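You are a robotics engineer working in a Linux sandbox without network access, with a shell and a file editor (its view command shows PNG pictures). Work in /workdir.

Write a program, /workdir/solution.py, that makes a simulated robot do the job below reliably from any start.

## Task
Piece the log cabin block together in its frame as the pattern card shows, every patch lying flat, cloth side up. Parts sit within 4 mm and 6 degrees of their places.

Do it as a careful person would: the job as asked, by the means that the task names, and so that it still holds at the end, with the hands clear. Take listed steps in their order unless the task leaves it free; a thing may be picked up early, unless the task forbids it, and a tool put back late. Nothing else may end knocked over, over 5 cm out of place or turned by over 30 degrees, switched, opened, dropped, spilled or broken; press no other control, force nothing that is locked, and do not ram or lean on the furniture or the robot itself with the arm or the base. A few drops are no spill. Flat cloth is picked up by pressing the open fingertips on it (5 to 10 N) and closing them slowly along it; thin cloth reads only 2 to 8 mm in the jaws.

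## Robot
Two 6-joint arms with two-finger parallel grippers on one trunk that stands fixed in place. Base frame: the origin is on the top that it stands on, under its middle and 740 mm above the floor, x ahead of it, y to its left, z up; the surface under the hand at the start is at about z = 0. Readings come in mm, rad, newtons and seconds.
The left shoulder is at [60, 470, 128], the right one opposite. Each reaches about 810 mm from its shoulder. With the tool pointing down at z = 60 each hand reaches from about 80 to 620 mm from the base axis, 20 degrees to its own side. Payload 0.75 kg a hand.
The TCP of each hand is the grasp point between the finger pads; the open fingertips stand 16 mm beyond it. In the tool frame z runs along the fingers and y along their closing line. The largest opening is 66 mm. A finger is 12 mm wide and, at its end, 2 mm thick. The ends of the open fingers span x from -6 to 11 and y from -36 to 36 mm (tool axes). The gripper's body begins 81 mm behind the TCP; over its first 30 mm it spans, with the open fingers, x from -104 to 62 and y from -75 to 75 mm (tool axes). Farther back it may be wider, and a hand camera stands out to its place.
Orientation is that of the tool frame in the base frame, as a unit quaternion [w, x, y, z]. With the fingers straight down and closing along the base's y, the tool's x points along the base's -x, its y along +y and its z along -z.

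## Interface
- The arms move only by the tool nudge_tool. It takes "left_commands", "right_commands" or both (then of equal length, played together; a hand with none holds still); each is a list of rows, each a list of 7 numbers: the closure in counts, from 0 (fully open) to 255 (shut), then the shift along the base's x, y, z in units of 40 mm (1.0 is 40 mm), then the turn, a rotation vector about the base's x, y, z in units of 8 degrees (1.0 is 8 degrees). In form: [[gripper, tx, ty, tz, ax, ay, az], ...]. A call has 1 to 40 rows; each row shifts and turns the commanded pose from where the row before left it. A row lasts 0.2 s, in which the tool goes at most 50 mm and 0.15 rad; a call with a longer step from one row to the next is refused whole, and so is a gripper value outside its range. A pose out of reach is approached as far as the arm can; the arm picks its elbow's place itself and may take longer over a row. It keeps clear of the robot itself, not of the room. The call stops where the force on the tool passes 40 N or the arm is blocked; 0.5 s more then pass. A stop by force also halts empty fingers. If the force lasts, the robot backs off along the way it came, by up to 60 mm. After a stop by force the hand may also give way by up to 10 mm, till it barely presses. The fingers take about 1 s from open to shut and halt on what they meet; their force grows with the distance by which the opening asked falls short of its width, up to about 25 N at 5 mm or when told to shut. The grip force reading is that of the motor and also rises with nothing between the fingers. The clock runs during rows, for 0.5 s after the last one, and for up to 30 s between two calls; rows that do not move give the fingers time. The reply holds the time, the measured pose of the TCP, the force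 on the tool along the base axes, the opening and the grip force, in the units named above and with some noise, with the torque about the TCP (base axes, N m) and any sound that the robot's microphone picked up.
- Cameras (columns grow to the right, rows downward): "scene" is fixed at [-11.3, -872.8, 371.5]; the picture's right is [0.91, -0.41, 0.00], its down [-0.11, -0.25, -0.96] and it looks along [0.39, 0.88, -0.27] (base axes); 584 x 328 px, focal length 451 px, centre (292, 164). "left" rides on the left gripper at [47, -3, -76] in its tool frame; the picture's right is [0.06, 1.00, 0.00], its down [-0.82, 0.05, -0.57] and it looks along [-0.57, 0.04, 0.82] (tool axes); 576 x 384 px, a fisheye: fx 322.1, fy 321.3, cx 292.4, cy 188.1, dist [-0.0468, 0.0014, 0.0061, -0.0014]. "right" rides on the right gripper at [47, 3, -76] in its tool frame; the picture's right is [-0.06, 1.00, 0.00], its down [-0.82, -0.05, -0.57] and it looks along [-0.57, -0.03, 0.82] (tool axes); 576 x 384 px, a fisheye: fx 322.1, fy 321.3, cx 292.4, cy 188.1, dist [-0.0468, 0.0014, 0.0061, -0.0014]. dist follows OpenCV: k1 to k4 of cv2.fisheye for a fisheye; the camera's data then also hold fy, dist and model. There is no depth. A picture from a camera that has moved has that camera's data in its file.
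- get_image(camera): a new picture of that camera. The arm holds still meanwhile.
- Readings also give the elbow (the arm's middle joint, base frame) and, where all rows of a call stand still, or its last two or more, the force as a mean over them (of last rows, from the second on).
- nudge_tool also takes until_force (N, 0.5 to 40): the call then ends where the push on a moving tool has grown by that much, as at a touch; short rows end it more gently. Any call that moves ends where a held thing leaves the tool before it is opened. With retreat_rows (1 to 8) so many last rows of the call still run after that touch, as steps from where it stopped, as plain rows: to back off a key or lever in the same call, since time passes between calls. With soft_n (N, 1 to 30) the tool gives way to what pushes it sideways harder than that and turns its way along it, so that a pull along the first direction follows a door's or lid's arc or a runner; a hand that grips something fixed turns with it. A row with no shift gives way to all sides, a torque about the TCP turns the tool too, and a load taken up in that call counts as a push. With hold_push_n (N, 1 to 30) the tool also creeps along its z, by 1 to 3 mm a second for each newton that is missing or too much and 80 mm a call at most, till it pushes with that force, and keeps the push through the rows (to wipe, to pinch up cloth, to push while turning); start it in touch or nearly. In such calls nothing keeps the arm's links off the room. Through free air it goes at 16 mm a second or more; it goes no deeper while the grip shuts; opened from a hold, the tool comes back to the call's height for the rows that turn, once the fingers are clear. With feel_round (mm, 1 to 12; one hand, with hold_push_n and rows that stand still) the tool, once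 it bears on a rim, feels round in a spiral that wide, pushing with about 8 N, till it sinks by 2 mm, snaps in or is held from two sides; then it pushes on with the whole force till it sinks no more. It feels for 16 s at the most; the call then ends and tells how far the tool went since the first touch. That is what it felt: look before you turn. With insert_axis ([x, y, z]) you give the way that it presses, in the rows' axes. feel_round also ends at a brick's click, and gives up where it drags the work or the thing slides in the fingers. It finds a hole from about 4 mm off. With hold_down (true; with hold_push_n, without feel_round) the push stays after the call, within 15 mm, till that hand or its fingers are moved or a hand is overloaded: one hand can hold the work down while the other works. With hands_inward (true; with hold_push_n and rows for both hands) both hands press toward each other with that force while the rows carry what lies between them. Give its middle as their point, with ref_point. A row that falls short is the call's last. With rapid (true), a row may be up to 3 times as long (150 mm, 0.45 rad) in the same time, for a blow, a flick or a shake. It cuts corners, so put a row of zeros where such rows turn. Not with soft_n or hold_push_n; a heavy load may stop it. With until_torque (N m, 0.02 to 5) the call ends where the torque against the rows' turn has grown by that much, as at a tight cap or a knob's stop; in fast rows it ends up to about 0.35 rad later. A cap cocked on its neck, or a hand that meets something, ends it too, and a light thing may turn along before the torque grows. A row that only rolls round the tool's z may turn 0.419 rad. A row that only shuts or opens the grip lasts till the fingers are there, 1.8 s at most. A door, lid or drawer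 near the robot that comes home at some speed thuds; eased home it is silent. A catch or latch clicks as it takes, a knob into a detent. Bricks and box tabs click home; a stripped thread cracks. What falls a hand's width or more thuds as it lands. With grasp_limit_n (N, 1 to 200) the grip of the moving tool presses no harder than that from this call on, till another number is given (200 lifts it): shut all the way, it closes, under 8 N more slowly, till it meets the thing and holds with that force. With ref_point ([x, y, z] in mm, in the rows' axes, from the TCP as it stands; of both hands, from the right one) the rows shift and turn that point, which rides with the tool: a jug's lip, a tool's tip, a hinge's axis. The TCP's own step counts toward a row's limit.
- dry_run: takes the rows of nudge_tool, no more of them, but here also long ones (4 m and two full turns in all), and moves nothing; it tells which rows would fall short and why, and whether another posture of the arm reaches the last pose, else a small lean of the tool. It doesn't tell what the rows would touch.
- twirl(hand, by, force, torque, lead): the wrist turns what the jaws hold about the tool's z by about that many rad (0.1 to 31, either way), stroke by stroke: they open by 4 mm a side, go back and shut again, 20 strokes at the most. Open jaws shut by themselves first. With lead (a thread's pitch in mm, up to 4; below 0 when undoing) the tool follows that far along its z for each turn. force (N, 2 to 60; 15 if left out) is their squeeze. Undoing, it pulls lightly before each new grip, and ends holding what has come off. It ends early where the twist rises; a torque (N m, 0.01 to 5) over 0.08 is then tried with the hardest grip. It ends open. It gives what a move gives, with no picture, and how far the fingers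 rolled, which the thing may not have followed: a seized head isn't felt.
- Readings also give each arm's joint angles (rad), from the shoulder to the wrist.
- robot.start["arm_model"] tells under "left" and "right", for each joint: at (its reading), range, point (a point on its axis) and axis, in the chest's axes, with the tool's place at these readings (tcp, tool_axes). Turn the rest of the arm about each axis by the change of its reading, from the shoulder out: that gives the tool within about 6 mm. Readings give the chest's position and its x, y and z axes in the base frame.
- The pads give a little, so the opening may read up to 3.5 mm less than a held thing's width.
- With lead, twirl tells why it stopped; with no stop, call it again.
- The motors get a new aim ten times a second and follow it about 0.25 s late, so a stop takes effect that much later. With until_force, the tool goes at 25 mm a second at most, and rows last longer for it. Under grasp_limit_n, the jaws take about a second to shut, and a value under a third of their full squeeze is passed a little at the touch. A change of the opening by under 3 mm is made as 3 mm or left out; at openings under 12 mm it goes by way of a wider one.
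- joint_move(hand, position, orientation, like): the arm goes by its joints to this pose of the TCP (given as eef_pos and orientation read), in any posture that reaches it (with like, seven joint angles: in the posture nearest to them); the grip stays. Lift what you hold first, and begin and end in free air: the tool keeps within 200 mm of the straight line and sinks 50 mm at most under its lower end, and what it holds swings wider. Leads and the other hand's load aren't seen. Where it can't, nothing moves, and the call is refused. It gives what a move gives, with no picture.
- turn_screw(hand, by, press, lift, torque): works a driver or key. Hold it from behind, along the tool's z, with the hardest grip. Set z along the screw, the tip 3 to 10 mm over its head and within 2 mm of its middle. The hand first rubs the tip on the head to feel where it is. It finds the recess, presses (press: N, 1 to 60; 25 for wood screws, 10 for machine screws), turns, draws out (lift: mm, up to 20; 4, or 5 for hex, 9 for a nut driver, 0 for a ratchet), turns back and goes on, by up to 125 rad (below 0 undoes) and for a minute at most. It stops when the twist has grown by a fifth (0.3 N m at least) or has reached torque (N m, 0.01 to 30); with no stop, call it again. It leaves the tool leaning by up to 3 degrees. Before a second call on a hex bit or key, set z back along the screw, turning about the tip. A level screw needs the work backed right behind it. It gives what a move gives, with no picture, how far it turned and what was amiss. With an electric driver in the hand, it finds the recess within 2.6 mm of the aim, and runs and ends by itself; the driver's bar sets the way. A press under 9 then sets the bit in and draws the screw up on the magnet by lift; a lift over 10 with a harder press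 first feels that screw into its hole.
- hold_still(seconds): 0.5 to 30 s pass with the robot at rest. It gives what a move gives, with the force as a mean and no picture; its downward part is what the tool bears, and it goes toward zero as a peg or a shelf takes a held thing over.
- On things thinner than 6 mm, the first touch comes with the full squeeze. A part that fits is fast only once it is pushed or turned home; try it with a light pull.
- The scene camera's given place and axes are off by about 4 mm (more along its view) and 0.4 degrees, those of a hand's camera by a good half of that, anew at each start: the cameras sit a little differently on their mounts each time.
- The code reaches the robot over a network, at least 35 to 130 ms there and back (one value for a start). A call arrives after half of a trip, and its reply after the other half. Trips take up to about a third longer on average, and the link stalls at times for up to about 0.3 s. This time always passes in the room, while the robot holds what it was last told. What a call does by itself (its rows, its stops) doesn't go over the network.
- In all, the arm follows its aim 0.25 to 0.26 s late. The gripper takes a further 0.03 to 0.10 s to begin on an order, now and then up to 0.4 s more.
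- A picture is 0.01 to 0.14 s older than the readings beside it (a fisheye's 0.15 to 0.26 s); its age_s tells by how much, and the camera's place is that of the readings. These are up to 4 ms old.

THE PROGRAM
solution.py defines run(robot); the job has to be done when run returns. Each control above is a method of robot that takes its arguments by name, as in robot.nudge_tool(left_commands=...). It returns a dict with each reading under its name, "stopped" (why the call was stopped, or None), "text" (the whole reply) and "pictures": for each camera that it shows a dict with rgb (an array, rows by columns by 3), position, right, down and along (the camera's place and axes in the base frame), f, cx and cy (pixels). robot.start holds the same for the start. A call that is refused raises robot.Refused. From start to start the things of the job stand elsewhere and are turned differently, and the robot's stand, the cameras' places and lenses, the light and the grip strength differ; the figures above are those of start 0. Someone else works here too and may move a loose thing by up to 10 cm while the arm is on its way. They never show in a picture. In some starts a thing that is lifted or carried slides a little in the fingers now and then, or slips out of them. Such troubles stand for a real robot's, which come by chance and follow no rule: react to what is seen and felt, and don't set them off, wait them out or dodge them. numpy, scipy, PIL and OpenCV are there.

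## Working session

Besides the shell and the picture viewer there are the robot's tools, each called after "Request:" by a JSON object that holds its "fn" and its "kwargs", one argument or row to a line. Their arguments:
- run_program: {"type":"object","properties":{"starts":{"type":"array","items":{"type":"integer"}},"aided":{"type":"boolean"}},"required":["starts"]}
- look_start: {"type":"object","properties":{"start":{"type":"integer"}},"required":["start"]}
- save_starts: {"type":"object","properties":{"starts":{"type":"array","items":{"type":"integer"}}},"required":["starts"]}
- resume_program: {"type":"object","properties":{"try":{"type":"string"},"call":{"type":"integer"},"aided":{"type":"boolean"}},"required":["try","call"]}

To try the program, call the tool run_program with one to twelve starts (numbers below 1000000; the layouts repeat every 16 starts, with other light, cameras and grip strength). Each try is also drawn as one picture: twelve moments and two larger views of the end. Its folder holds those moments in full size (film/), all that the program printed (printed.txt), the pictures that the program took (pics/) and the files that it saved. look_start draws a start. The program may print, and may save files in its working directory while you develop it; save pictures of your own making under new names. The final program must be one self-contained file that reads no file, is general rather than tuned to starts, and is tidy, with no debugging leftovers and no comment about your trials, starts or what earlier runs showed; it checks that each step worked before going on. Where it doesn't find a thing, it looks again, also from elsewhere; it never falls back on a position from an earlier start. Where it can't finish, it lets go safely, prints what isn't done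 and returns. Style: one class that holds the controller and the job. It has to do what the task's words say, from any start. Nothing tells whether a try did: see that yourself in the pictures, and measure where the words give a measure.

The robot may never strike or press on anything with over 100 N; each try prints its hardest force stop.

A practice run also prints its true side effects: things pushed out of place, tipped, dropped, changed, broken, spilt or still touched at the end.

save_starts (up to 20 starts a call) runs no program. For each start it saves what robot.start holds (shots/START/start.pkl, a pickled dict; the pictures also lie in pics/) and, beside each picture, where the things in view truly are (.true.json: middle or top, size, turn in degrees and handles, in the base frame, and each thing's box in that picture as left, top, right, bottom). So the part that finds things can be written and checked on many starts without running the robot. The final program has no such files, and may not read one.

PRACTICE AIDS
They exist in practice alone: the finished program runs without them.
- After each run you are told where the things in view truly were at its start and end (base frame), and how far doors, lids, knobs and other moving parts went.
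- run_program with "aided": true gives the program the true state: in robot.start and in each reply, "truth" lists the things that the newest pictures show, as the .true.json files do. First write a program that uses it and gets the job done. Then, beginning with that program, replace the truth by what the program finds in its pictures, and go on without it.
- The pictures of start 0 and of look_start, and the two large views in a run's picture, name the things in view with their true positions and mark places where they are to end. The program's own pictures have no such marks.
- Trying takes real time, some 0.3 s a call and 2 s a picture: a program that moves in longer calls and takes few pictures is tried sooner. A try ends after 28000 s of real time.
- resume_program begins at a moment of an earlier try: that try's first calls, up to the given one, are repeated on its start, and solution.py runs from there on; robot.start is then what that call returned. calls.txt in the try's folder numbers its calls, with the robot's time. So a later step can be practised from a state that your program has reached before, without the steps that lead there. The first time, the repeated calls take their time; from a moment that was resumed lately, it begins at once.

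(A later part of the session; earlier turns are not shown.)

```bash
cd /workdir && cat src/a_head.py src/b_arm.py
```

```text
"""Piece a log cabin block together in its frame, as the pattern card shows.

Every picture of a hand camera is matched against a box model of the frame and
the patches. One Kalman filter learns from it where these lie and how each arm's
readings are off. The patches are laid from the outer round inward, each
measured in the hand, let into its slot and checked there.
Lengths are in mm, angles in rad, and a pose is a pair (position, axes).
"""
import itertools
import time
from contextlib import contextmanager, suppress
from functools import lru_cache
from types import SimpleNamespace

import cv2
import numpy as np
from scipy.ndimage import gaussian_filter1d
from scipy.spatial.transform import Rotation

# The block: each patch's length in cells and its colour relative to the table's.
PITCH, WIDTH, THICK, BACKING = 28.0, 27.0, 18.0, 3.0
CLOTHS = {
    "red": (1, (0.97, 0.36, 0.42)), "cream": (1, (1.27, 1.33, 1.36)),
    "yellow": (2, (1.20, 1.11, 0.48)), "green": (2, (0.46, 0.82, 0.60)),
    "teal": (3, (0.31, 0.78, 0.95)), "pink": (3, (1.23, 0.93, 1.22)),
    "white": (4, (1.31, 1.45, 1.72)), "blue": (4, (0.33, 0.52, 1.06)),
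    "purple": (5, (0.56, 0.41, 0.98)), "orange": (5, (1.30, 0.95, 0.57)),
    "beige": (6, (1.07, 1.01, 0.92)), "brown": (6, (0.60, 0.46, 0.43)),
    "black": (7, (0.33, 0.35, 0.43)),
}
TABLE_COLOUR, PAPER_COLOUR = (1.0, 1.0, 1.0), (1.38, 1.44, 1.62)
RIM_COLOUR, FLOOR_COLOUR, WOOD_COLOUR = (0.56, 0.46, 0.42), (0.96, 0.91, 0.80), (1.05, 0.98, 0.87)
SIDE_TONE, SHADE = 0.73, 0.68           # a box's sides are this much darker, and upright faces again
BEVEL = np.array([0.2, 0.15, 1.3])      # by this much a box looks smaller than it is
INNER, OUTER, FLOOR = 99.0, 117.0, 8.0  # the frame's half widths and its floor's height
BRACKET = (55.0, 140.0)                 # its corner brackets lie between these half widths
FOOT, FOOT_HEIGHT = 115.0, 85.0         # the hand has to stay out of this cylinder round an arm's foot
TABLE_REACH = 680.0                     # how far aside patches are sought
RARITY = {"cloth": 0.0, "wood": 0.15, "side": 0.2}  # what speaks against each face being up

# The card: half its size, its slope, and the middle and cell size of its drawing.
CARD_HALF, CARD_SLOPE = np.array([151.0, 210.0, 1.0]), np.radians(62)
DRAWING_AT, DRAWING_CELL = np.array([4.0, -72.0]), 34.4

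# The hand, in tool axes. Finger outlines are given from the pad's face outward.
FULL_OPENING = 65.9
TIP = np.array([4.0, 0.0, 15.7])
TIP_EDGES = np.array([[(12.8, 7.1, -1.4), (9.0, 0.85, 15.65)], [(9.0, 0, 15.65), (-1.1, 0, 15.65)],
                      [(-1.1, 0, 15.65), (-4.5, 0, -4.35)]])
FINGER = np.array([(9, 0, 16), (22, 25, -35), (29, 21, -48), (28, 27, -52), (20, 32, -56),
                   (0, 70, -60), (-40, 70, -70), (-40, 0, -70), (-14, 0, -50), (-1.1, 0, 16)])
HAND_BODY = np.array([*itertools.product((-22, 22), range(-77, 78, 22), (-72, -100)),     # the fingers' rail
                      *itertools.product(range(-108, -20, 21), (-24, 24), (-97, -142)),  # the bracket
                      *itertools.product((42, 62), (-10, 10), (-74, -97)),               # the camera
                      *itertools.product((-42, 0, 42), (-42, 0, 42), (-150, -200))], float)
FINGER_HULL = np.array([(-2, 3, 16), (10, 3, 16), (-14, 15, -17), (20, 15, -17), (-28, 27, -50), (28, 27, -50)])
CORNERS = np.array(list(itertools.product((-1, 1), repeat=3)))
AROUND = np.radians(range(0, 360, 30))
DOWN = np.diag([-1.0, 1.0, -1.0])
GAZES = np.array([(-0.47, 0, 0.883), (-0.26, 0, 0.966)])  # lines of sight between and before the fingertips

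# An arm: its joints among the readings, their give (rad per N m) and their friction (rad).
JOINTS = [0, 1, 3, 4, 5, 6]
GIVE = np.array([0, 2.2, 3.3, 20, 20, 0]) * 1e-3
FRICTION = np.array([2.8, 0.5, 0.5, 2.2, 3.5, 2.4]) * 1e-3
FRICTION_PER_LOAD = np.array([0, 1.8, 1.8, 0, 0, 0]) * 1e-3
STOP_SCATTER = np.array([1.5, 2.5, 4, 2.5, 4, 3]) * 1e-3

# What the filter learns about an arm, and how far each figure may be off at first.
OFFSETS, MOUNT, BASE, LINKS, LOCAL = (slice(0, 6), slice(6, 12), slice(12, 18), slice(18, 20),
                                      slice(20, 26))
ARM_DOUBT = np.array([0.02, 0.02, 0.02, 0.04, 0.04, 0.05, 2, 2, 2.5, 0.005, 0.005, 0.005,
                      5, 4, 2, 0.007, 0.007, 0.002, 2, 2, 0.6, 0.6, 0.5, 0.002, 0.002, 0.002])
AS_READ = np.zeros(len(ARM_DOUBT))

GRAIN, SPAN = PITCH / 10, 320           # a picture laid out on a plane: pixel size and side
GRIP_DEPTH = 8.0                        # how far the fingertips reach down a patch's sides
ROLL = np.radians(52)                   # how far the hand tilts a patch to roll it over
CARRY_HEIGHT = 55.0                     # nothing travels lower than this
PRESS = 15.0                            # the force (N, as read) on a patch that is drawn along
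OUTWARD = (0.0, 1.5, 1.8, 1.3)          # each round lies this far out, to leave room in the middle
STATIONS = np.array([(x, side * y, THICK) for side in (-1, 1)
                     for x, y in ((480, 150), (500, 400), (320, 290), (220, 420), (170, 150))])

# How a patch may shift and turn, in its own axes and per mm of doubt: lying flat, and held.
RESTING = np.array([1, 1, 0.1, 0.002, 0.002, 0.03])
HELD = np.array([1, 0.2, 0.5, 0.005, 0.015, 0.005])


class Trouble(Exception):
    """A step did not work; the job may still go on in another way."""


@contextmanager
def reported():
    """Print a Trouble and go on."""
    try:
        yield
    except Trouble as trouble:
        print(trouble)


def by_cost(option):
    return option.cost


def turn(vector):
    return cv2.Rodrigues(np.asarray(vector, float))[0]


def turn_of(axes):
    return Rotation.from_matrix(axes).as_rotvec()


def about_y(angle):
    c, s = np.cos(angle), np.sin(angle)
    return np.array([[c, 0, s], [0, 1, 0], [-s, 0, c]])


def about_z(angle):
    c, s = np.cos(angle), np.sin(angle)
    return np.array([[c, -s, 0], [s, c, 0], [0, 0, 1]])


def yaw_of(axes):
    return np.arctan2(axes[1, 0], axes[0, 0])


def wrap(angle, period):
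    return (angle + period / 2) % period - period / 2


def compose(a, b):
    return a[0] + a[1] @ b[0], a[1] @ b[1]


def invert(pose):
    return -pose[1].T @ pose[0], pose[1].T


def carry(pose, points):
    return pose[0] + points @ pose[1].T


def shifted(pose, twist):
    return pose[0] + twist[:3], turn(twist[3:]) @ pose[1]


def raised(pose, height):
    return pose[0] + [0, 0, height], pose[1]


def spun(pose, angle):
    return pose[0], pose[1] @ about_z(angle)


def lying(patch, x, y, yaw, base=0.0):
    """The pose of a patch that lies flat at this height."""
    return np.array([x, y, base + patch.half[2]]), about_z(yaw)


def painted(colour):
    """The colours of a box's faces, in the order -x, +x, -y, +y, -z, +z."""
    return np.outer([SIDE_TONE] * 5 + [1], colour)


def shape(patch, up):
    """The box that a patch is with its "cloth", a "side" or its "wood" backing up."""
    section = (THICK, WIDTH) if up == "side" else (WIDTH, THICK)
    colours = painted(patch.cloth)
    colours[4] = WOOD_COLOUR
    colours = colours[{"cloth": [0, 1, 2, 3, 4, 5], "side": [0, 1, 4, 5, 3, 2], "wood": [0, 1, 3, 2, 5, 4]}[up]]
    return dict(up=up, half=np.array([patch.cells * PITCH - 1, *section]) / 2, colours=colours,
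                bevel=BEVEL + [0, BACKING / 2 * (up == "side"), 0])


def twist_to(a, b):
    return np.r_[b[0] - a[0], turn_of(b[1] @ a[1].T)]


def twists(pose_of, values):
    """How a pose shifts and turns with each of the values it depends on."""
    base = pose_of(values)
    return np.array([twist_to(base, pose_of(values + 1e-5 * e)) for e in np.eye(len(values))]).T * 1e5


def lattice(*values):
    """Every combination of one value from each list, as the rows of an array."""
    return np.array(list(itertools.product(*map(np.atleast_1d, values))), float)


def corners(half):
    return CORNERS * half


@lru_cache(None)
def hand_hull(opening):
    """Points round the hand at this opening, in tool axes."""
    finger = FINGER_HULL + [0, opening / 2, 0]
    return np.vstack([HAND_BODY, finger, finger * [1, -1, 1]])


def tool_axes(yaw, lean):
    """Fingers down and closing across the yaw; a positive lean points them along it."""
    return about_z(yaw) @ about_y(-lean) @ DOWN


def heading_of(tool):
    return yaw_of(-tool[1])


def camera_of(picture):
    u, _, v = np.linalg.svd(np.array([picture["right"], picture["down"], picture["along"]]).T)
    return np.array(picture["position"], float), u @ v


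def lens_stretch(lens, angle):
    return 1 + sum(k * angle ** (2 * i + 2) for i, k in enumerate(lens["dist"]))


def project(lens, camera, points):
    """The pixels at which a fisheye camera sees the points."""
    seen = (points - camera[0]) @ camera[1]
    radius = np.hypot(seen[..., 0], seen[..., 1]) + 1e-9
    angle = np.minimum(np.arctan2(radius, seen[..., 2]), 1.4)
    scale = angle * lens_stretch(lens, angle) / radius
    return seen[..., :2] * scale[..., None] * [lens["f"], lens["fy"]] + [lens["cx"], lens["cy"]]


def rays(lens, camera, pixels):
    flat = (pixels - [lens["cx"], lens["cy"]]) / [lens["f"], lens["fy"]]
    radius = angle = np.linalg.norm(flat, axis=-1, keepdims=True) + 1e-9
    for _ in range(5):
        angle = radius / lens_stretch(lens, angle)
    return np.concatenate([flat / radius * np.sin(angle), np.cos(angle)], -1) @ camera[1].T


def cast(origin, directions, boxes):
    """For each ray the first box that it meets, on which face, and how far off."""
    axes, halves = np.array([b.pose[1] for b in boxes]), np.array([b.half for b in boxes])
    start = np.array([(origin - b.pose[0]) @ b.pose[1] for b in boxes])
    step = np.einsum("mji,nj->nmi", axes, directions) + 1e-12
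    a, b = (-halves - start) / step, (halves - start) / step
    entries = np.minimum(a, b)
    entry = entries.max(-1)
    entry = np.where((entry > 0) & (entry < np.maximum(a, b).min(-1)), entry, 1e6)
    each, first = np.arange(len(directions)), entry.argmin(1)
    axis = entries[each, first].argmax(-1)
    return first, 2 * axis + (step[each, first, axis] < 0), entry[each, first]


def render(origin, directions, boxes):
    """What each ray should show."""
    first, face, distance = cast(origin, directions, boxes)
    return SimpleNamespace(first=first, face=face, distance=distance,
                           colours=np.array([box.colours for box in boxes])[first, face],
                           level=np.array([box.level for box in boxes])[first, face])


def sample(image, pixels, **options):
    """The image's values at pixels given in an array of any shape."""
    at = pixels.reshape(len(pixels), -1, 2).astype(np.float32)
    values = cv2.remap(image, at[..., 0], at[..., 1], cv2.INTER_LINEAR, **options)
    return values.reshape(pixels.shape[:-1] + image.shape[2:])


def log_colour(colour):
    return np.log(colour + 10.0)


def colour_error(seen, due):
    """How two colours differ: in brightness, and (squared) in hue."""
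    error = log_colour(seen) - log_colour(due)
    brightness = error.mean(-1)
    return brightness, ((error - brightness[..., None]) ** 2).sum(-1)


def unlikeness(seen, colour):
    """From 0 to 1: how little what is seen is like a colour, in dimmer or brighter light."""
    misfits = []
    for light in (0.6, 0.8, 1.0, 1.25):
        brightness, hue = colour_error(seen, np.minimum(light * colour, 255).astype(np.float32))
        misfits.append(hue / 0.07 ** 2 + (brightness / 0.15) ** 2 + (np.log(light) / 0.4) ** 2)
    return 1 - 1 / (1 + np.min(misfits, axis=0) / 4)


def moved_by(image, columns, rows=0):
    """The image with each pixel taken from so many columns and rows farther on."""
    return np.roll(image, (-rows, -columns), (0, 1))


def turned(image, yaw):
    """A laid-out picture in axes turned by this yaw."""
    matrix = cv2.getRotationMatrix2D(((SPAN - 1) / 2,) * 2, float(np.degrees(yaw)), 1)
    return cv2.warpAffine(image.astype(np.float32), matrix, (SPAN, SPAN))


@lru_cache(None)
def edge_stretches(half):
    """A box's eight level edges in stretches of five points, clockwise, and the edge of each."""
    stretches, edges = [], []
    for edge, (axis, side, level) in enumerate(itertools.product((0, 1), (-1, 1), (-1, 1))):
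        count, end = round(half[axis] / 4.5), side * (1 - 2 * axis) * (half[axis] - 1.5)
        points = np.zeros((count, 5, 3))
        points[..., axis] = np.linspace(-end, end, count * 5).reshape(-1, 5)
        points[..., 1 - axis], points[..., 2] = side * half[1 - axis], level * half[2]
        stretches.append(points)
        edges += [edge] * count
    return np.concatenate(stretches), np.array(edges)


def normals_of(pixels):
    along = pixels[:, -1] - pixels[:, 0]
    return along[:, ::-1] * [1, -1] / (np.linalg.norm(along, axis=1, keepdims=True) + 1e-9)


def colour_steps(image, hidden, pixels, due, shaded, reach):
    """Across each stretch: the offsets of colour steps, and how likely the inner colour ends there."""
    offsets = np.arange(-reach - 3.0, reach + 4)
    points = np.concatenate([pixels, (pixels[:, 1:] + pixels[:, :-1]) / 2], 1)
    grid = points[:, :, None] + normals_of(pixels)[:, None, None] * offsets[:, None]
    covered = sample(hidden, grid[:, :5:2], borderValue=1).any(1)
    # Dark cloth has a pale print and pale cloth a dark one; these ranks leave the print out.
    ranked = np.sort(sample(image, grid, borderMode=cv2.BORDER_REPLICATE), 1)
    profile = np.where(due[0].min(1)[:, None, None] > 100, ranked[:, 4:7].mean(1), ranked[:, :3].mean(1))
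    slope = np.linalg.norm(gaussian_filter1d(profile, 0.6, 1, order=1), axis=-1)
    before, here, after = slope[:, 2:-4], slope[:, 3:-3], slope[:, 4:-2]
    peak = (here > before) & (here >= after) & (here > 1.5) & ~covered[:, 1:-5] & ~covered[:, 5:-1]
    fraction = 0.5 * (before - after) / np.minimum(before + after - 2 * here, -1e-6)

    def strength(share, colours):
        return here ** 2 / (here ** 2 + (2 + share * np.linalg.norm(colours, axis=1, keepdims=True)) ** 2)

    inner, outer, slack = profile[:, 1:-5], profile[:, 5:-1], np.where(shaded, 1.6, 1)[..., None]
    light0, hue0 = colour_error(inner, due[0][:, None])
    light1, hue1 = colour_error(outer, due[1][:, None])
    inside = (1 + (hue0 / 0.24 ** 2 + light0 ** 2) / slack[0] ** 2) ** -2
    outside = (1 + (hue1 / 0.4 ** 2 + ((light1 - light0) / 0.8) ** 2) / slack[1] ** 2) ** -2
    seam = np.clip(colour_error(inner, outer)[0] / 0.9, 0, 1) * ~shaded[0, :, None]
    likeness = peak * inside * np.maximum(strength(0.06, due[1] - due[0]) * np.maximum(outside, 0.15),
                                          strength(0.02, due[0]) * seam)
    return offsets[3:-3] + peak * fraction, likeness, ~covered[:, reach + 1:reach + 6].any(1)


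def nearest_steps(offsets, likeness, spread):
    """The offset of the likely step near each stretch, and the trust in it."""
    weights = likeness * np.exp(-0.5 * (offsets / spread[:, None]) ** 2)
    total = weights.sum(1)
< truncated lines 349-369 >
... errors[LINKS]
    waist = base @ about_z(q[0])
    forearm = waist @ about_y(q[1] + q[2])
    elbow = shoulder + upper * waist @ about_y(q[1] + arm.crook)[:, 2]
    wrist = elbow + fore * forearm[:, 2]
    axes = forearm @ about_z(q[3]) @ about_y(q[4]) @ about_z(q[5])
    return elbow, wrist, shifted((wrist + arm.hand * axes[:, 2], axes), errors[LOCAL])


def tool_pose(arm, joints, errors):
    return limb_points(arm, joints, errors)[2]


def camera_pose(arm, joints, errors):
    return compose(tool_pose(arm, joints, errors), shifted(arm.mount, errors[MOUNT]))


def joints_for(arm, pose):
    """The joint readings at which the tool truly has this pose; None if out of reach."""
    base = shifted((arm.shoulder, np.eye(3)), arm.errors[BASE])
    position, axes = compose(invert(base), shifted(pose, -arm.errors[LOCAL]))
    upper, fore = arm.links + arm.errors[LINKS]
    wrist = position - arm.hand * axes[:, 2]
    span = np.linalg.norm(wrist)
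    if not 130 < span < upper + fore - 8:
        return None
    waist = np.arctan2(wrist[1], wrist[0])
    lift = np.arccos(wrist[2] / span) - np.arccos((upper ** 2 + span ** 2 - fore ** 2) / (2 * upper * span))
    bend = np.arccos((span ** 2 - upper ** 2 - fore ** 2) / (2 * upper * fore))
    hand = (about_z(waist) @ about_y(lift + bend)).T @ axes
    joints = np.array([waist, lift - arm.crook, bend + arm.crook, np.arctan2(hand[1, 2], hand[0, 2]),
                       np.arccos(hand[2, 2]), np.arctan2(hand[2, 1], -hand[2, 0])])
    joints = joints * arm.signs - arm.errors[OFFSETS]
    inside = (joints > arm.limits[:, 0] + 0.07) & (joints < arm.limits[:, 1] - 0.07)
    return joints if inside.all() and joints[4] > 0.3 else None


def gravity_load(arm, joints):
    """The torque of the arm's own weight on each joint, in N m."""
    def energy(q):
        elbow, wrist, tool = limb_points(arm, q, AS_READ)
        return 9.81e-3 * (1.05 * elbow[2] + 0.85 * wrist[2] + 0.45 * tool[0][2])
    level = energy(joints)
    return np.array([level - energy(joints + 1e-4 * e) for e in np.eye(6)]) * 1e4


class Quilter:
    """The controller and the job."""

    def __init__(self, robot):
        self.robot = robot
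        self.arms = [self.new_arm(name, i) for i, name in enumerate(("left", "right"))]
        slots = (slice(i, i + 6) for i in itertools.count(2 * len(ARM_DOUBT), 6))
        self.frame = SimpleNamespace(name="frame", pose=None, holder=None, index=next(slots))
        self.patches = [
            SimpleNamespace(name=name, cells=cells, cloth=np.array(colour), pose=None, holder=None,
                            index=next(slots), slot=None, hints=[], roll_axis=np.zeros(3), unsure=False,
                            waiting=False, tries=0, drags=0, balks=0)
            for name, (cells, colour) in CLOTHS.items()]
        for patch in self.patches:
            vars(patch).update(shape(patch, "cloth"))
        self.doubt = np.diag(np.r_[ARM_DOUBT, ARM_DOUBT, np.ones(6 + 6 * len(self.patches))] ** 2)
        self.card = self.active = None
        self.read(robot.start)
        for arm in self.arms:
            self.aim_afresh(arm)
            arm.last_look, arm.blind = arm.joints, self.finger_mask(arm, FULL_OPENING)

    def new_arm(self, name, number):
        start = self.robot.start
        model = {key: np.array(value, float) for key, value in start["arm_model"][name].items()}
        shoulder, elbow, wrist = model["point"][[1, 3, 5]]
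        upper, side = elbow - shoulder, np.sign(model["axis"][0, 2])
        ahead = np.cross(model["axis"][1], [0, 0, 1])
        return SimpleNamespace(
            name=name, signs=np.array([side, 1, 1, side, 1, side]), limits=model["range"][JOINTS],
            shoulder=shoulder + start["chest position"], hand=np.linalg.norm(model["tcp"] - wrist),
            links=np.linalg.norm([upper, wrist - elbow], axis=1),
            crook=np.arctan2(upper @ ahead, upper[2]) - model["at"][1],
            mount=compose(invert(self.read_pose(start, name)), camera_of(start["pictures"][name])),
            index=slice(number * len(ARM_DOUBT), (number + 1) * len(ARM_DOUBT)), errors=AS_READ.copy(),
            friction=np.ones(6), lens=start["pictures"][name], grip=0, load=None)

    # ------------------------------------------------------------------ moving

    @staticmethod
    def read_pose(reply, name):
        axes = Rotation.from_quat(np.roll(reply[name + "_orientation"], -1)).as_matrix()
        return np.array(reply[name + "_eef_pos"], float), axes

    @staticmethod
    def refine_joints(arm, pose):
        """Sharpen the coarse joint readings with the tool's pose as it is read."""
        weights = np.array([10, 10, 10, 1200, 1200, 1200.0])
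        slopes = twists(lambda q: tool_pose(arm, q, AS_READ), arm.joints) * weights[:, None]
        miss = twist_to(tool_pose(arm, arm.joints, AS_READ), pose) * weights
        arm.joints = arm.joints + np.linalg.solve(slopes.T @ slopes + 2000 ** 2 * np.eye(6), slopes.T @ miss)

    def read(self, reply):
        for arm in self.arms:
            arm.joints = np.array(reply[arm.name + "_joint angles"])[JOINTS]
            arm.opening, arm.force = reply[arm.name + "_width"], reply[arm.name + "_contact_force"]
            self.refine_joints(arm, self.read_pose(reply, arm.name))

    def tool(self, arm):
        return tool_pose(arm, arm.joints, arm.errors)

    @staticmethod
    def aim_afresh(arm):
        """Take the commanded pose to be where the arm is, but for its sag."""
        arm.aim = tool_pose(arm, arm.joints - GIVE * gravity_load(arm, arm.joints), AS_READ)
        arm.lag_doubt = np.diag([3, 3, 6, 0.01, 0.01, 0.01] + [0.25] * 6) ** 2

    def play(self, arm, rows):
        """Run rows of nudge_tool; a stop or a patch that leaves the fingers is raised as Trouble."""
        for first in range(0, len(rows), 40):
            try:
                reply = self.robot.nudge_tool(**{arm.name + "_commands": rows[first:first + 40]})
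            except self.robot.Refused as refusal:
                raise Trouble(f"the {arm.name} arm's move is refused: {refusal}") from None
            self.read(reply)
            if reply["stopped"]:
                arm.aim = self.read_pose(reply, arm.name)
                arm.lag_doubt[:6, :6] += np.diag([3, 3, 4, 0.01, 0.01, 0.01]) ** 2
            if arm.load and arm.opening < THICK - 5:
                self.lose(arm.load, "slipped out of the fingers")
            if reply["stopped"]:
                raise Trouble(f"the {arm.name} arm {reply['stopped']}")

    @staticmethod
    def closure(opening):
        return round(255 * (1 - opening / FULL_OPENING))

    def set_opening(self, arm, opening):
        arm.grip = self.closure(opening)
        self.play(arm, [[arm.grip, 0, 0, 0, 0, 0, 0]])

    def follow(self, arm, path, learn=True):
        """Go through joint positions, aiming past each by the joints' sag and friction."""
        rows, start, last, push = [], arm.joints, arm.joints, np.zeros(6)
        for joints in path:
            load = gravity_load(arm, joints)
            push = np.clip(push + (joints - last) / 0.0007, -1, 1)
            drag = push * (FRICTION + FRICTION_PER_LOAD * np.abs(load))
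            order = joints - GIVE * load + drag * arm.friction
            aim = tool_pose(arm, order, AS_READ)
            step = twist_to(arm.aim, aim)
            count = 1 + int(max(np.linalg.norm(step[:3]) / 48, np.linalg.norm(step[3:]) / 0.145))
            rows += [[arm.grip, *(step / count / np.repeat([40, np.radians(8)], 3)).tolist()]] * count
            arm.aim, last = aim, joints
        self.play(arm, rows)
        if learn:
            stuck = (np.abs(push) == 1) & (np.abs(arm.joints - start) < 0.0004)
            self.learn_lag(arm, order, drag, arm.joints - last - 0.002 * push * stuck,
                           min(1.0, np.abs(last - start).max() / 0.5))

    @staticmethod
    def learn_lag(arm, order, drag, miss, far):
        """From where the joints came to rest, correct the commanded pose and their friction."""
        doubt = arm.lag_doubt
        doubt[:6, :6] += np.diag(np.repeat([0.4 + 1.5 * far, 0.001 + 0.003 * far], 3) ** 2)
        slopes = np.c_[np.linalg.inv(twists(lambda q: tool_pose(arm, q, AS_READ), order)), -np.diag(drag)]
        scatter = np.diag((STOP_SCATTER * (1 + far)) ** 2)
        sureness = np.linalg.inv(slopes @ doubt @ slopes.T + scatter)
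        gain = doubt @ slopes.T @ sureness
        change = gain @ miss / max(1, np.sqrt(miss @ sureness @ miss) / 4)
        arm.aim = shifted(arm.aim, change[:6])
        arm.friction = np.clip(arm.friction + change[6:], 0.4, 2.0)
        arm.lag_doubt = doubt - gain @ slopes @ doubt

    @staticmethod
    def hull(arm, opening):
        """Points round the hand and what it holds, in tool axes."""
        hand = hand_hull(round(opening))
        return np.vstack([hand, carry(arm.load.pose, corners(arm.load.half))]) if arm.load else hand

    def room(self, arm, pose, opening):
        """How far the hand at this pose keeps from the card, the trunk and the arms' feet."""
        points = carry(pose, self.hull(arm, opening))
        if self.card is None:
            to_card = 470 + 0.5 * points[:, 2] - points[:, 0]
        else:
            x, y, z = carry(invert(self.card), points).T
            to_card = np.max([np.abs(y) - CARD_HALF[1] - 15, x - CARD_HALF[0] - 15, z], axis=0)
        posts = np.array([(0, 0)] + [other.shoulder[:2] for other in self.arms])
        to_posts = np.linalg.norm(points[:, None, :2] - posts, axis=-1)
        to_feet = np.maximum(to_posts[:, 1:] - FOOT, points[:, 2:] - FOOT_HEIGHT)
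        return min(to_card.min(), to_posts.min() - 55, to_feet.min())

    def strain(self, arm, pose, opening, room=6):
        """How awkward a pose is for the arm, if it can be had with this much room at all."""
        joints = joints_for(arm, raised(pose, 15))
        free = -np.inf if joints is None else self.room(arm, pose, opening)
        if free < room:
            return np.inf
        excess = [(0.75 + arm.crook - joints[2]) / 0.3, (abs(joints[3]) - 1.0) / 0.5, (0.8 - joints[4]) / 0.3,
                  (abs(joints[5]) - 2.5) / 0.4, (30 - free) / 15]
        return np.square(np.maximum(excess, 0)).sum() + 0.02 * abs(joints[5])

    @staticmethod
    def within_reach(arm, pose):
        """Joints for this pose, or for the nearest one toward the arm's easy reach."""
        outward = np.r_[pose[0][:2] - arm.shoulder[:2], 0]
        outward *= np.sign(np.linalg.norm(outward) - 350) / np.linalg.norm(outward)
        for pull in range(0, 150, 4):
            joints = joints_for(arm, (pose[0] - pull * outward, pose[1]))
            if joints is not None:
                return joints
        raise Trouble(f"the {arm.name} arm cannot reach {pose[0].round()}")

    def glide(self, arm, pose, learn=True):
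        """A short, nearly straight move."""
        goal = self.within_reach(arm, pose)
        count = 2 + int(np.linalg.norm(pose[0] - self.tool(arm)[0]) / 12)
        count = max(count, int(np.abs(goal - arm.joints).max() / 0.08))
        self.follow(arm, np.linspace(arm.joints, goal, count + 1)[1:], learn)

    def settle(self, arm, pose, level=0.6, height=1.2, tries=6, learn=True):
        """Glide till the fingertips and what they hold are within these margins of the pose."""
        points = carry(arm.load.pose, corners(arm.load.half)) if arm.load else TIP[None]
        for attempt in range(tries + 1):
            miss = carry(pose, points) - carry(self.tool(arm), points)
            if np.abs(miss[:, :2]).max() < level and abs(miss[:, 2].mean()) < height:
                return True
            if attempt < tries:
                self.glide(arm, pose, learn)
        return False

    def land(self, arm, pose, level):
        """Settle at a pose from above; if something keeps the hand off it, that is Trouble."""
        if not (self.settle(arm, pose, level, 0.7, tries=3) or self.settle(arm, pose, 2 * level, 2.2, tries=2)):
            raise Trouble(f"the {arm.name} hand does not get down to {pose[0].round()}")

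    def rise(self, arm):
        tool = self.tool(arm)
        low = carry(tool, self.hull(arm, arm.opening))[:, 2].min()
        if low < CARRY_HEIGHT - 10:
            self.glide(arm, raised(tool, CARRY_HEIGHT - low))

    def route(self, arm, goal):
        """A way to the goal's joints that is no lower than its ends, with a detour where room is short."""
        hull, ends = self.hull(arm, arm.opening), [self.tool(arm), tool_pose(arm, goal, arm.errors)]
        lows = [carry(end, hull)[:, 2].min() for end in ends]
        distance, angle = np.linalg.norm(twist_to(*ends).reshape(2, 3), axis=1)
        stride, angle = 22 if arm.load else 30, max(angle, np.abs(goal - arm.joints).max())
        swing = max(distance, stride * angle / 0.1, 1)
        needed = min(15, *(self.room(arm, end, arm.opening) - 2 for end in ends))
        for detour, bearing in [(0, 0), *itertools.product(range(30, 300, 30), np.radians((180, 90, -90, 0)))]:
            legs = np.cumsum([0, detour, swing, detour])
            count = 3 + int(legs[-1] / stride)
            speeds = np.minimum(np.minimum(np.arange(1, count + 1), np.arange(count, 0, -1)), 3)
            path = []
            with suppress(Trouble):
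                for gone in legs[-1] * np.cumsum(speeds)[:-1] / speeds.sum():
                    t, out = np.interp(gone, legs, (0, 0, 1, 1)), np.interp(gone, legs, (0, detour, detour, 0))
                    position, axes = tool_pose(arm, arm.joints + t * (goal - arm.joints), arm.errors)
                    low = carry((position, axes), hull)[:, 2].min()
                    position[2] += max(0, np.interp(t, (0, 1), lows) - low)
                    aside = about_z(bearing + np.arctan2(*(position - arm.shoulder)[1::-1]))[:, 0]
                    path.append(self.within_reach(arm, (position + out * aside, axes)))
                if all(self.room(arm, tool_pose(arm, joints, arm.errors), arm.opening) > needed for joints in path):
                    return path + [goal]
        raise Trouble(f"the {arm.name} arm finds no free way")

    def travel(self, arm, goal):
        """Swing to the goal's joints, high over the patches and clear of the card."""
        self.rise(arm)
        self.follow(arm, self.route(arm, goal))
        position = tool_pose(arm, goal, arm.errors)[0]
        if np.linalg.norm(self.tool(arm)[0] - position) > 20:
            self.aim_afresh(arm)
            raise Trouble(f"the {arm.name} arm fell short of {position.round()}")

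    def park(self, arm):
        """Fold the arm back on its own side, high over the table."""
        position = arm.shoulder + [240, 0, 130]
        if np.linalg.norm(self.tool(arm)[0] - position) > 40:
            self.travel(arm, self.within_reach(arm, (position, tool_axes(0, 0))))

    def take_turn(self, arm):
        for other in self.arms:
            if other is not arm:
                self.park(other)
        self.active = arm
```

```bash
cd /workdir && sed -n 345,372p src/a_head.py; cat src/c_see.py
```

```text
def nearest_steps(offsets, likeness, spread):
    """The offset of the likely step near each stretch, and the trust in it."""
    weights = likeness * np.exp(-0.5 * (offsets / spread[:, None]) ** 2)
    total = weights.sum(1)
    return (weights * offsets).sum(1) / (total + 1e-12), total / (total + 0.08)


def log_cabin(quarter, sense):
    """The slots (x, y, yaw) of a log cabin block, from its middle round and round outward."""
    low, high, slots = np.zeros(2), np.zeros(2), [(0.0, 0.0, 0.0)]
    for strip in range(len(CLOTHS) - 1):
        side = (quarter + sense * strip) % 4
        axis, edge = side % 2, high if side < 2 else low
        edge[axis] += 1 if side < 2 else -1
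        middle = (low + high) / 2
        middle[axis] = edge[axis]
        slots.append((*(middle * PITCH), np.pi / 2 * (1 - axis)))
    return slots


def limb_points(arm, joints, errors):
    """The elbow, the wrist and the tool's pose at these joint readings."""
    q = (joints + errors[OFFSETS]) * arm.signs
    shoulder, base = shifted((arm.shoulder, np.eye(3)), errors[BASE])
    upper, fore = arm.links + errors[LINKS]
    waist = base @ about_z(q[0])
    forearm = waist @ about_y(q[1] + q[2])
    elbow = shoulder + upper * waist @ about_y(q[1] + arm.crook)[:, 2]
    # ------------------------------------------------------------------ seeing

    def boxes(self, change=None):
        """The scene as coloured boxes, under a trial change of the filter's state."""
        def box(pose, half, colours, body=None, origin=None):
            upward = np.outer(pose[1][2], (-1, 1)).ravel()
            return SimpleNamespace(pose=pose, half=np.array(half), body=body, origin=origin, level=upward > 0.85,
                                   colours=colours * (SHADE + (1 - SHADE) * upward[:, None]))

        if change is None:
            change = np.zeros(len(self.doubt))
        scene = [box((np.array([0, 0, -5.0]), np.eye(3)), (3000, 3000, 5), painted(TABLE_COLOUR))]
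        if self.card is not None:
            scene.append(box(self.card, CARD_HALF, painted(PAPER_COLOUR)))
        if self.frame.pose is not None:
            frame = shifted(self.frame.pose, change[self.frame.index])
            for quarter in range(4):
                axes = about_z(quarter * np.pi / 2)
                rim = compose(frame, (axes @ [(INNER + OUTER) / 2, 0, THICK / 2], axes))
                half = np.array([(OUTER - INNER) / 2, OUTER, THICK / 2]) - BEVEL
                scene.append(box(rim, half, painted(RIM_COLOUR), self.frame, frame[0]))
            half = (INNER + 0.3, INNER + 0.3, FLOOR)
            scene.append(box(frame, half, painted(FLOOR_COLOUR), self.frame, frame[0]))
        for patch in self.patches:
            if patch.pose is not None:
                pose, arm = shifted(patch.pose, change[patch.index]), patch.holder
                if arm:
                    pose = compose(tool_pose(arm, arm.joints, arm.errors + change[arm.index]), pose)
                scene.append(box(pose, patch.half - patch.bevel, patch.colours, patch, pose[0]))
        return scene

    def put(self, body, pose, doubt):
        """Give a body a fresh pose, with the spread of each of its six figures."""
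        body.pose = pose
        self.doubt[body.index] = self.doubt[:, body.index] = 0
        self.loosen(body, doubt)

    def loosen(self, body, doubt):
        """Let a body shift and turn by this much more, along and about its own axes."""
        spread = np.kron(np.eye(2), body.pose[1]) * doubt
        self.doubt[body.index, body.index] += spread @ spread.T

    def pose_of(self, patch):
        return compose(self.tool(patch.holder), patch.pose) if patch.holder else patch.pose

    @staticmethod
    def forget(patch, place):
        """All that is known of a patch now is that it should lie near this place."""
        patch.hints, patch.pose = [SimpleNamespace(cost=0, place=place)], None
        if patch.holder:
            patch.holder.load = patch.holder = None

    def lose(self, patch, why):
        self.forget(patch, self.pose_of(patch)[0])
        raise Trouble(f"the {patch.name} patch {why}")

    def snap(self, arm):
        """A new picture from the arm's camera, with the fingers masked and the exposure."""
        time.sleep(0.2)
        picture = self.robot.get_image(camera=arm.name)["pictures"][arm.name]
        self.refine_joints(arm, compose(camera_of(picture), invert(arm.mount)))
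        kept = np.exp(-np.abs(arm.joints - arm.last_look).sum() / 0.8 - 0.02)
        local = slice(arm.index.start + LOCAL.start, arm.index.stop)
        arm.errors[LOCAL] *= kept
        self.doubt[local] *= kept
        self.doubt[:, local] *= kept
        self.doubt[local, local] += np.diag(ARM_DOUBT[LOCAL] ** 2 * (1 - kept ** 2))
        arm.last_look = arm.joints
        view = SimpleNamespace(arm=arm, lens=picture, joints=arm.joints, hidden=self.finger_mask(arm, arm.opening),
                               image=cv2.GaussianBlur(picture["rgb"].astype(np.float32), (0, 0), 0.6))
        pixels, camera = np.argwhere(view.hidden[::6, ::6] == 0)[:, ::-1] * 6.0, self.camera(view)
        due = render(camera[0], rays(picture, camera, pixels), self.boxes())
        near = due.distance < 1.8 * np.quantile(due.distance, 0.3)
        ratios = sample(view.image, pixels) / due.colours
        view.table = np.median(ratios[near & due.level] if (near & due.level).any() else ratios, axis=0)
        return view

    @staticmethod
    def finger_mask(arm, opening):
        lens = arm.lens
        rows, columns = np.indices(lens["rgb"].shape[:2])
        mask = (np.hypot(columns - lens["cx"], rows - lens["cy"]) > 335).astype(np.uint8)
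        outline = np.linspace(FINGER, np.roll(FINGER, -1, 0), 8, axis=1).reshape(-1, 3)
        for side in (-1, 1):
            points = (outline + [0, opening / 2, 0]) * [1, side, 1]
            pixels = project(lens, shifted(arm.mount, arm.errors[MOUNT]), points)
            cv2.fillPoly(mask, [pixels.round().astype(np.int32)], 1)
        return cv2.dilate(mask, np.ones((11, 11), np.uint8))

    @staticmethod
    def camera(view):
        return camera_pose(view.arm, view.joints, view.arm.errors)

    def find_fingertips(self, view):
        """Learn from the open fingertips' outline how the camera sits on the hand."""
        arm, spans = view.arm, np.linspace(0.15, 0.85, 20)
        edges = TIP_EDGES[:, :1] + spans[:, None] * (TIP_EDGES[:, 1:] - TIP_EDGES[:, :1])
        edges = edges.reshape(-1, 5, 3) + [0, arm.opening / 2, 0]
        points = np.concatenate([edges[:, ::-1], edges * [1, -1, 1]])
        due = np.array([np.tile(share * view.table, (len(points), 1)) for share in (0.2, 1)])
        mount, prior = np.zeros(6), np.diag(ARM_DOUBT[MOUNT] ** -2.0)
        for spread in (8, 5, 3, 2, 1.5, 1):
            camera = shifted(arm.mount, mount)
            pixels = project(view.lens, camera, points)
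            offsets, likeness, _ = colour_steps(view.image, 0 * view.hidden, pixels, due,
                                                np.ones(due.shape[:2], bool), 20)
            miss, trust = nearest_steps(offsets, likeness, np.full(len(points), spread))
            slopes = -self.edge_slopes(view, camera, points[:, 2], normals_of(pixels), camera[0])
            weighted = slopes.T * trust / spread ** 2
            sureness = weighted @ slopes + prior
            mount += np.linalg.solve(sureness, weighted @ miss - prior @ mount)
        if trust.mean() < 0.6:
            return False
        index = slice(arm.index.start + MOUNT.start, arm.index.start + MOUNT.stop)
        arm.errors[MOUNT], self.doubt[index, index] = mount, np.linalg.inv(sureness)
        return True

    @staticmethod
    def edge_slopes(view, camera, points, normals, origins):
        """How edge points move across their edges in the picture as their body shifts and turns."""
        steps = (project(view.lens, camera, points[:, None] + 0.01 * np.eye(3))
                 - project(view.lens, camera, points)[:, None])
        slopes = np.einsum("nic,nc->ni", steps, normals) / 0.01
        return np.c_[slopes, np.cross(points - origins, slopes)]

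    def outline(self, view, camera, boxes):
        """The edge stretches in plain sight, with the colours due on their two sides."""
        drawn = [(i, *edge_stretches(tuple(box.half))) for i, box in enumerate(boxes) if box.body]
        owner = np.concatenate([np.full(len(edges), i) for i, _, edges in drawn])
        edge = np.concatenate([edges for _, _, edges in drawn])
        local = np.concatenate([stretches[:, 2] for _, stretches, _ in drawn])
        points = np.concatenate([carry(boxes[i].pose, stretches) for i, stretches, _ in drawn])
        pixels = project(view.lens, camera, points)
        distance = np.linalg.norm(points[:, 2] - camera[0], axis=1)
        clear = cast(camera[0], (points[:, 2] - camera[0]) / distance[:, None], boxes)[2] > distance - 0.5
        sides = [render(camera[0], rays(view.lens, camera, pixels[:, 2] + side * normals_of(pixels)), boxes)
                 for side in (-1.5, 1.5)]
        due = np.minimum([side.colours * view.table for side in sides], 255)
        shaded = ~np.array([side.level for side in sides])
        contrast = np.linalg.norm(due[1] - due[0], axis=1)
        inside = ((pixels[:, 2] > 3) & (pixels[:, 2] < np.subtract(view.hidden.shape[::-1], 4))).all(1)
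        keep = clear & inside & (contrast > 8) & (np.linalg.norm(pixels[:, 4] - pixels[:, 0], axis=1) > 3)
        return SimpleNamespace(owner=owner[keep], edge=edge[keep], local=local[keep], pixels=pixels[keep],
                               due=due[:, keep], shaded=shaded[:, keep],
                               contrast=contrast[keep], normals=normals_of(pixels[keep]))

    def predict(self, view, outline, change, arm_twists):
        """How far the stretches have moved under a change of state, and their slopes to it."""
        arm, boxes = view.arm, self.boxes(change)
        camera = camera_pose(arm, view.joints, arm.errors + change[arm.index])
        owners = [boxes[i] for i in outline.owner]
        points = np.array([carry(box.pose, local) for box, local in zip(owners, outline.local)])
        moved = ((project(view.lens, camera, points) - outline.pixels[:, 2]) * outline.normals).sum(1)
        own = self.edge_slopes(view, camera, points, outline.normals, np.array([box.origin for box in owners]))
        slopes = np.zeros((len(points), len(change)))
        slopes[:, arm.index] = -np.c_[own[:, :3], np.cross(points - camera[0], own[:, :3])] @ arm_twists
        for i in np.unique(outline.owner):
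            body, rows = boxes[i].body, outline.owner == i
            if body.holder:
                slopes[rows, arm.index] = 0
                own[rows] = own[rows] @ np.kron(np.eye(2), self.tool(body.holder)[1])
            slopes[rows, body.index] = own[rows]
        return moved, slopes, np.linalg.norm(own[:, :3], axis=1)

    def match(self, view, frame_guess=None):
        """Fit the scene's edges to a picture, from coarse to fine; nothing is kept yet."""
        arm, change, unit = view.arm, np.zeros(len(self.doubt)), np.eye(len(self.doubt))
        if frame_guess is not None:
            change[self.frame.index] = frame_guess
        arm_twists = twists(lambda errors: camera_pose(arm, view.joints, errors), arm.errors)
        for stage in itertools.count(0 if frame_guess is None else 1):
            boxes, camera = self.boxes(change), camera_pose(arm, view.joints, arm.errors + change[arm.index])
            outline = self.outline(view, camera, boxes)
            if len(outline.owner) < 3:
                return SimpleNamespace(change=0 * change, doubt=self.doubt, support={}, share=0)
            _, slopes, scale = self.predict(view, outline, change, arm_twists)
            unsure = np.minimum(np.sqrt(((slopes @ self.doubt) * slopes).sum(1)), 24) * 0.55 ** stage
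            offsets, likeness, seen = colour_steps(view.image, view.hidden, outline.pixels, outline.due,
                                                   outline.shaded, int(2.5 * unsure.max()) + 5)
            bias = 0.25 ** 2 + (scale * np.where(outline.edge % 2, 0.25, 0.7)) ** 2
            edge = 8 * outline.owner + outline.edge
            for share in (1, 0.8, 0.65):
                moved, slopes, _ = self.predict(view, outline, change, arm_twists)
                spread = np.sqrt(0.8 + 2 * bias + (share * unsure) ** 2)
                miss, trust = nearest_steps(offsets - moved[:, None], likeness, spread)
                fellows = np.bincount(edge, trust)[edge]
                weighted = slopes.T * trust / (0.15 + bias * fellows / 2 + (share * unsure) ** 2)
                doubt = np.linalg.solve(unit + self.doubt @ weighted @ slopes, self.doubt)
                change = doubt @ (weighted @ (miss + slopes @ change))
            if stage and unsure.max() < 0.8:
                weights = seen * np.minimum(outline.contrast / 50, 1)
                return SimpleNamespace(change=change, doubt=(doubt + doubt.T) / 2,
                                       outline=outline, trust=trust, seen=seen, miss=miss, moved=moved,  # DEV
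                                       share=trust @ weights / (weights.sum() + 0.5),
                                       support=self.support(boxes, outline, trust, weights))

    @staticmethod
    def support(boxes, outline, trust, weights):
        """For each body in sight, the share that was found of each long side and each end."""
        names = np.array([boxes[i].body.name for i in outline.owner])
        support = {}
        for name in set(names[weights > 0]):
            sides = [weights * (names == name) * (outline.edge // 2 == side) for side in range(4)]
            support[name] = [side @ trust / side.sum() if side.sum() > 0.9 else None for side in sides]
        return support

    @staticmethod
    def confirms(fit, body, ends=True):
        """Whether a body's long sides and ends, so far as they are in sight, were found."""
        sides = fit.support.get(body.name, [])[:4 if ends else 2]
        pairs = [[share for share in pair if share is not None] for pair in (sides[:2], sides[2:])]
        return any(pairs) and all(max(pair) > 0.5 for pair in pairs if pair)

    def keep(self, fit):
        """Take a fit over as the filter's new state."""
        for arm in self.arms:
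            arm.errors = arm.errors + fit.change[arm.index]
        for body in [self.frame, *self.patches]:
            if body.pose is not None:
                body.pose = shifted(body.pose, fit.change[body.index])
        self.doubt = fit.doubt
        return fit

    def look(self, arm, patch=None, share=0.4):
        """Learn from a new picture and give its fit, if this share of its edges and the patch are found."""
        fit = self.match(self.snap(arm))
        return self.keep(fit) if fit.share > share and (patch is None or self.confirms(fit, patch)) else None

    def print_belies(self, view, patch):
        """Whether the print on a patch's top, or the lack of it, shows another face to be up."""
        along, across = (patch.half[:2] - (2, 5.5)).astype(int)
        top = np.dstack(np.meshgrid(range(-along, along + 1), range(-across, across + 1), patch.half[2] - BEVEL[2]))
        pixels = project(view.lens, self.camera(view), carry(patch.pose, top))
        colours = sample(view.image, pixels)
        spoilt = sample(view.hidden, pixels, borderValue=1) | (colours[..., 1] > 245)
        clear = cv2.dilate(spoilt, np.ones((3, 11), np.uint8), borderValue=1) == 0
        if clear.sum() < 60:
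            return False
        light = cv2.GaussianBlur(colours.mean(-1), (0, 0), 0.9)
        ripple = np.quantile(np.abs(light - cv2.blur(light, (9, 1)))[clear], 0.7)
        return ripple < 1.0 if patch.up == "cloth" else ripple > 1.5

    def face(self, arms, points, distance, heading=None, slant=0.2):
        """Turn one arm's camera on some points, as near as may be at this heading and slant from plumb."""
        points, choices = np.atleast_2d(points), []
        for arm, yaw, lean, share, gaze in itertools.product(
                arms, np.radians(range(0, 360, 15)), np.radians(range(-30, 50, 10)), (1, 0.8), GAZES[:len(points)]):
            axes = tool_axes(yaw, lean)
            pose = (points.mean(0) - axes @ (share * distance * gaze + arm.mount[0]), axes)
            joints = joints_for(arm, pose)
            if joints is not None and carry(pose, hand_hull(FULL_OPENING))[:, 2].min() > CARRY_HEIGHT:
                pixels = project(arm.lens, compose(pose, arm.mount), points)
                cost = (3 * abs(np.arccos(-(axes @ gaze)[2]) - slant) + 2 * (1 - share)
                        + 0.5 * self.strain(arm, pose, FULL_OPENING, 30) + 0.2 * np.abs(joints - arm.joints).max()
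                        + (0 if heading is None else abs(wrap(yaw - heading, 2 * np.pi)))
                        + 1.5 * (arm is not self.active) + 5 * sample(arm.blind, pixels, borderValue=1).mean())
                choices.append((cost, arm, joints))
        cost, arm, joints = min(choices, key=lambda choice: choice[0], default=(np.inf, None, None))
        if cost == np.inf:
            raise Trouble(f"no camera can face {points.mean(0).round()}")
        self.take_turn(arm)
        arm.grip = 0
        self.travel(arm, joints)
        return arm
```

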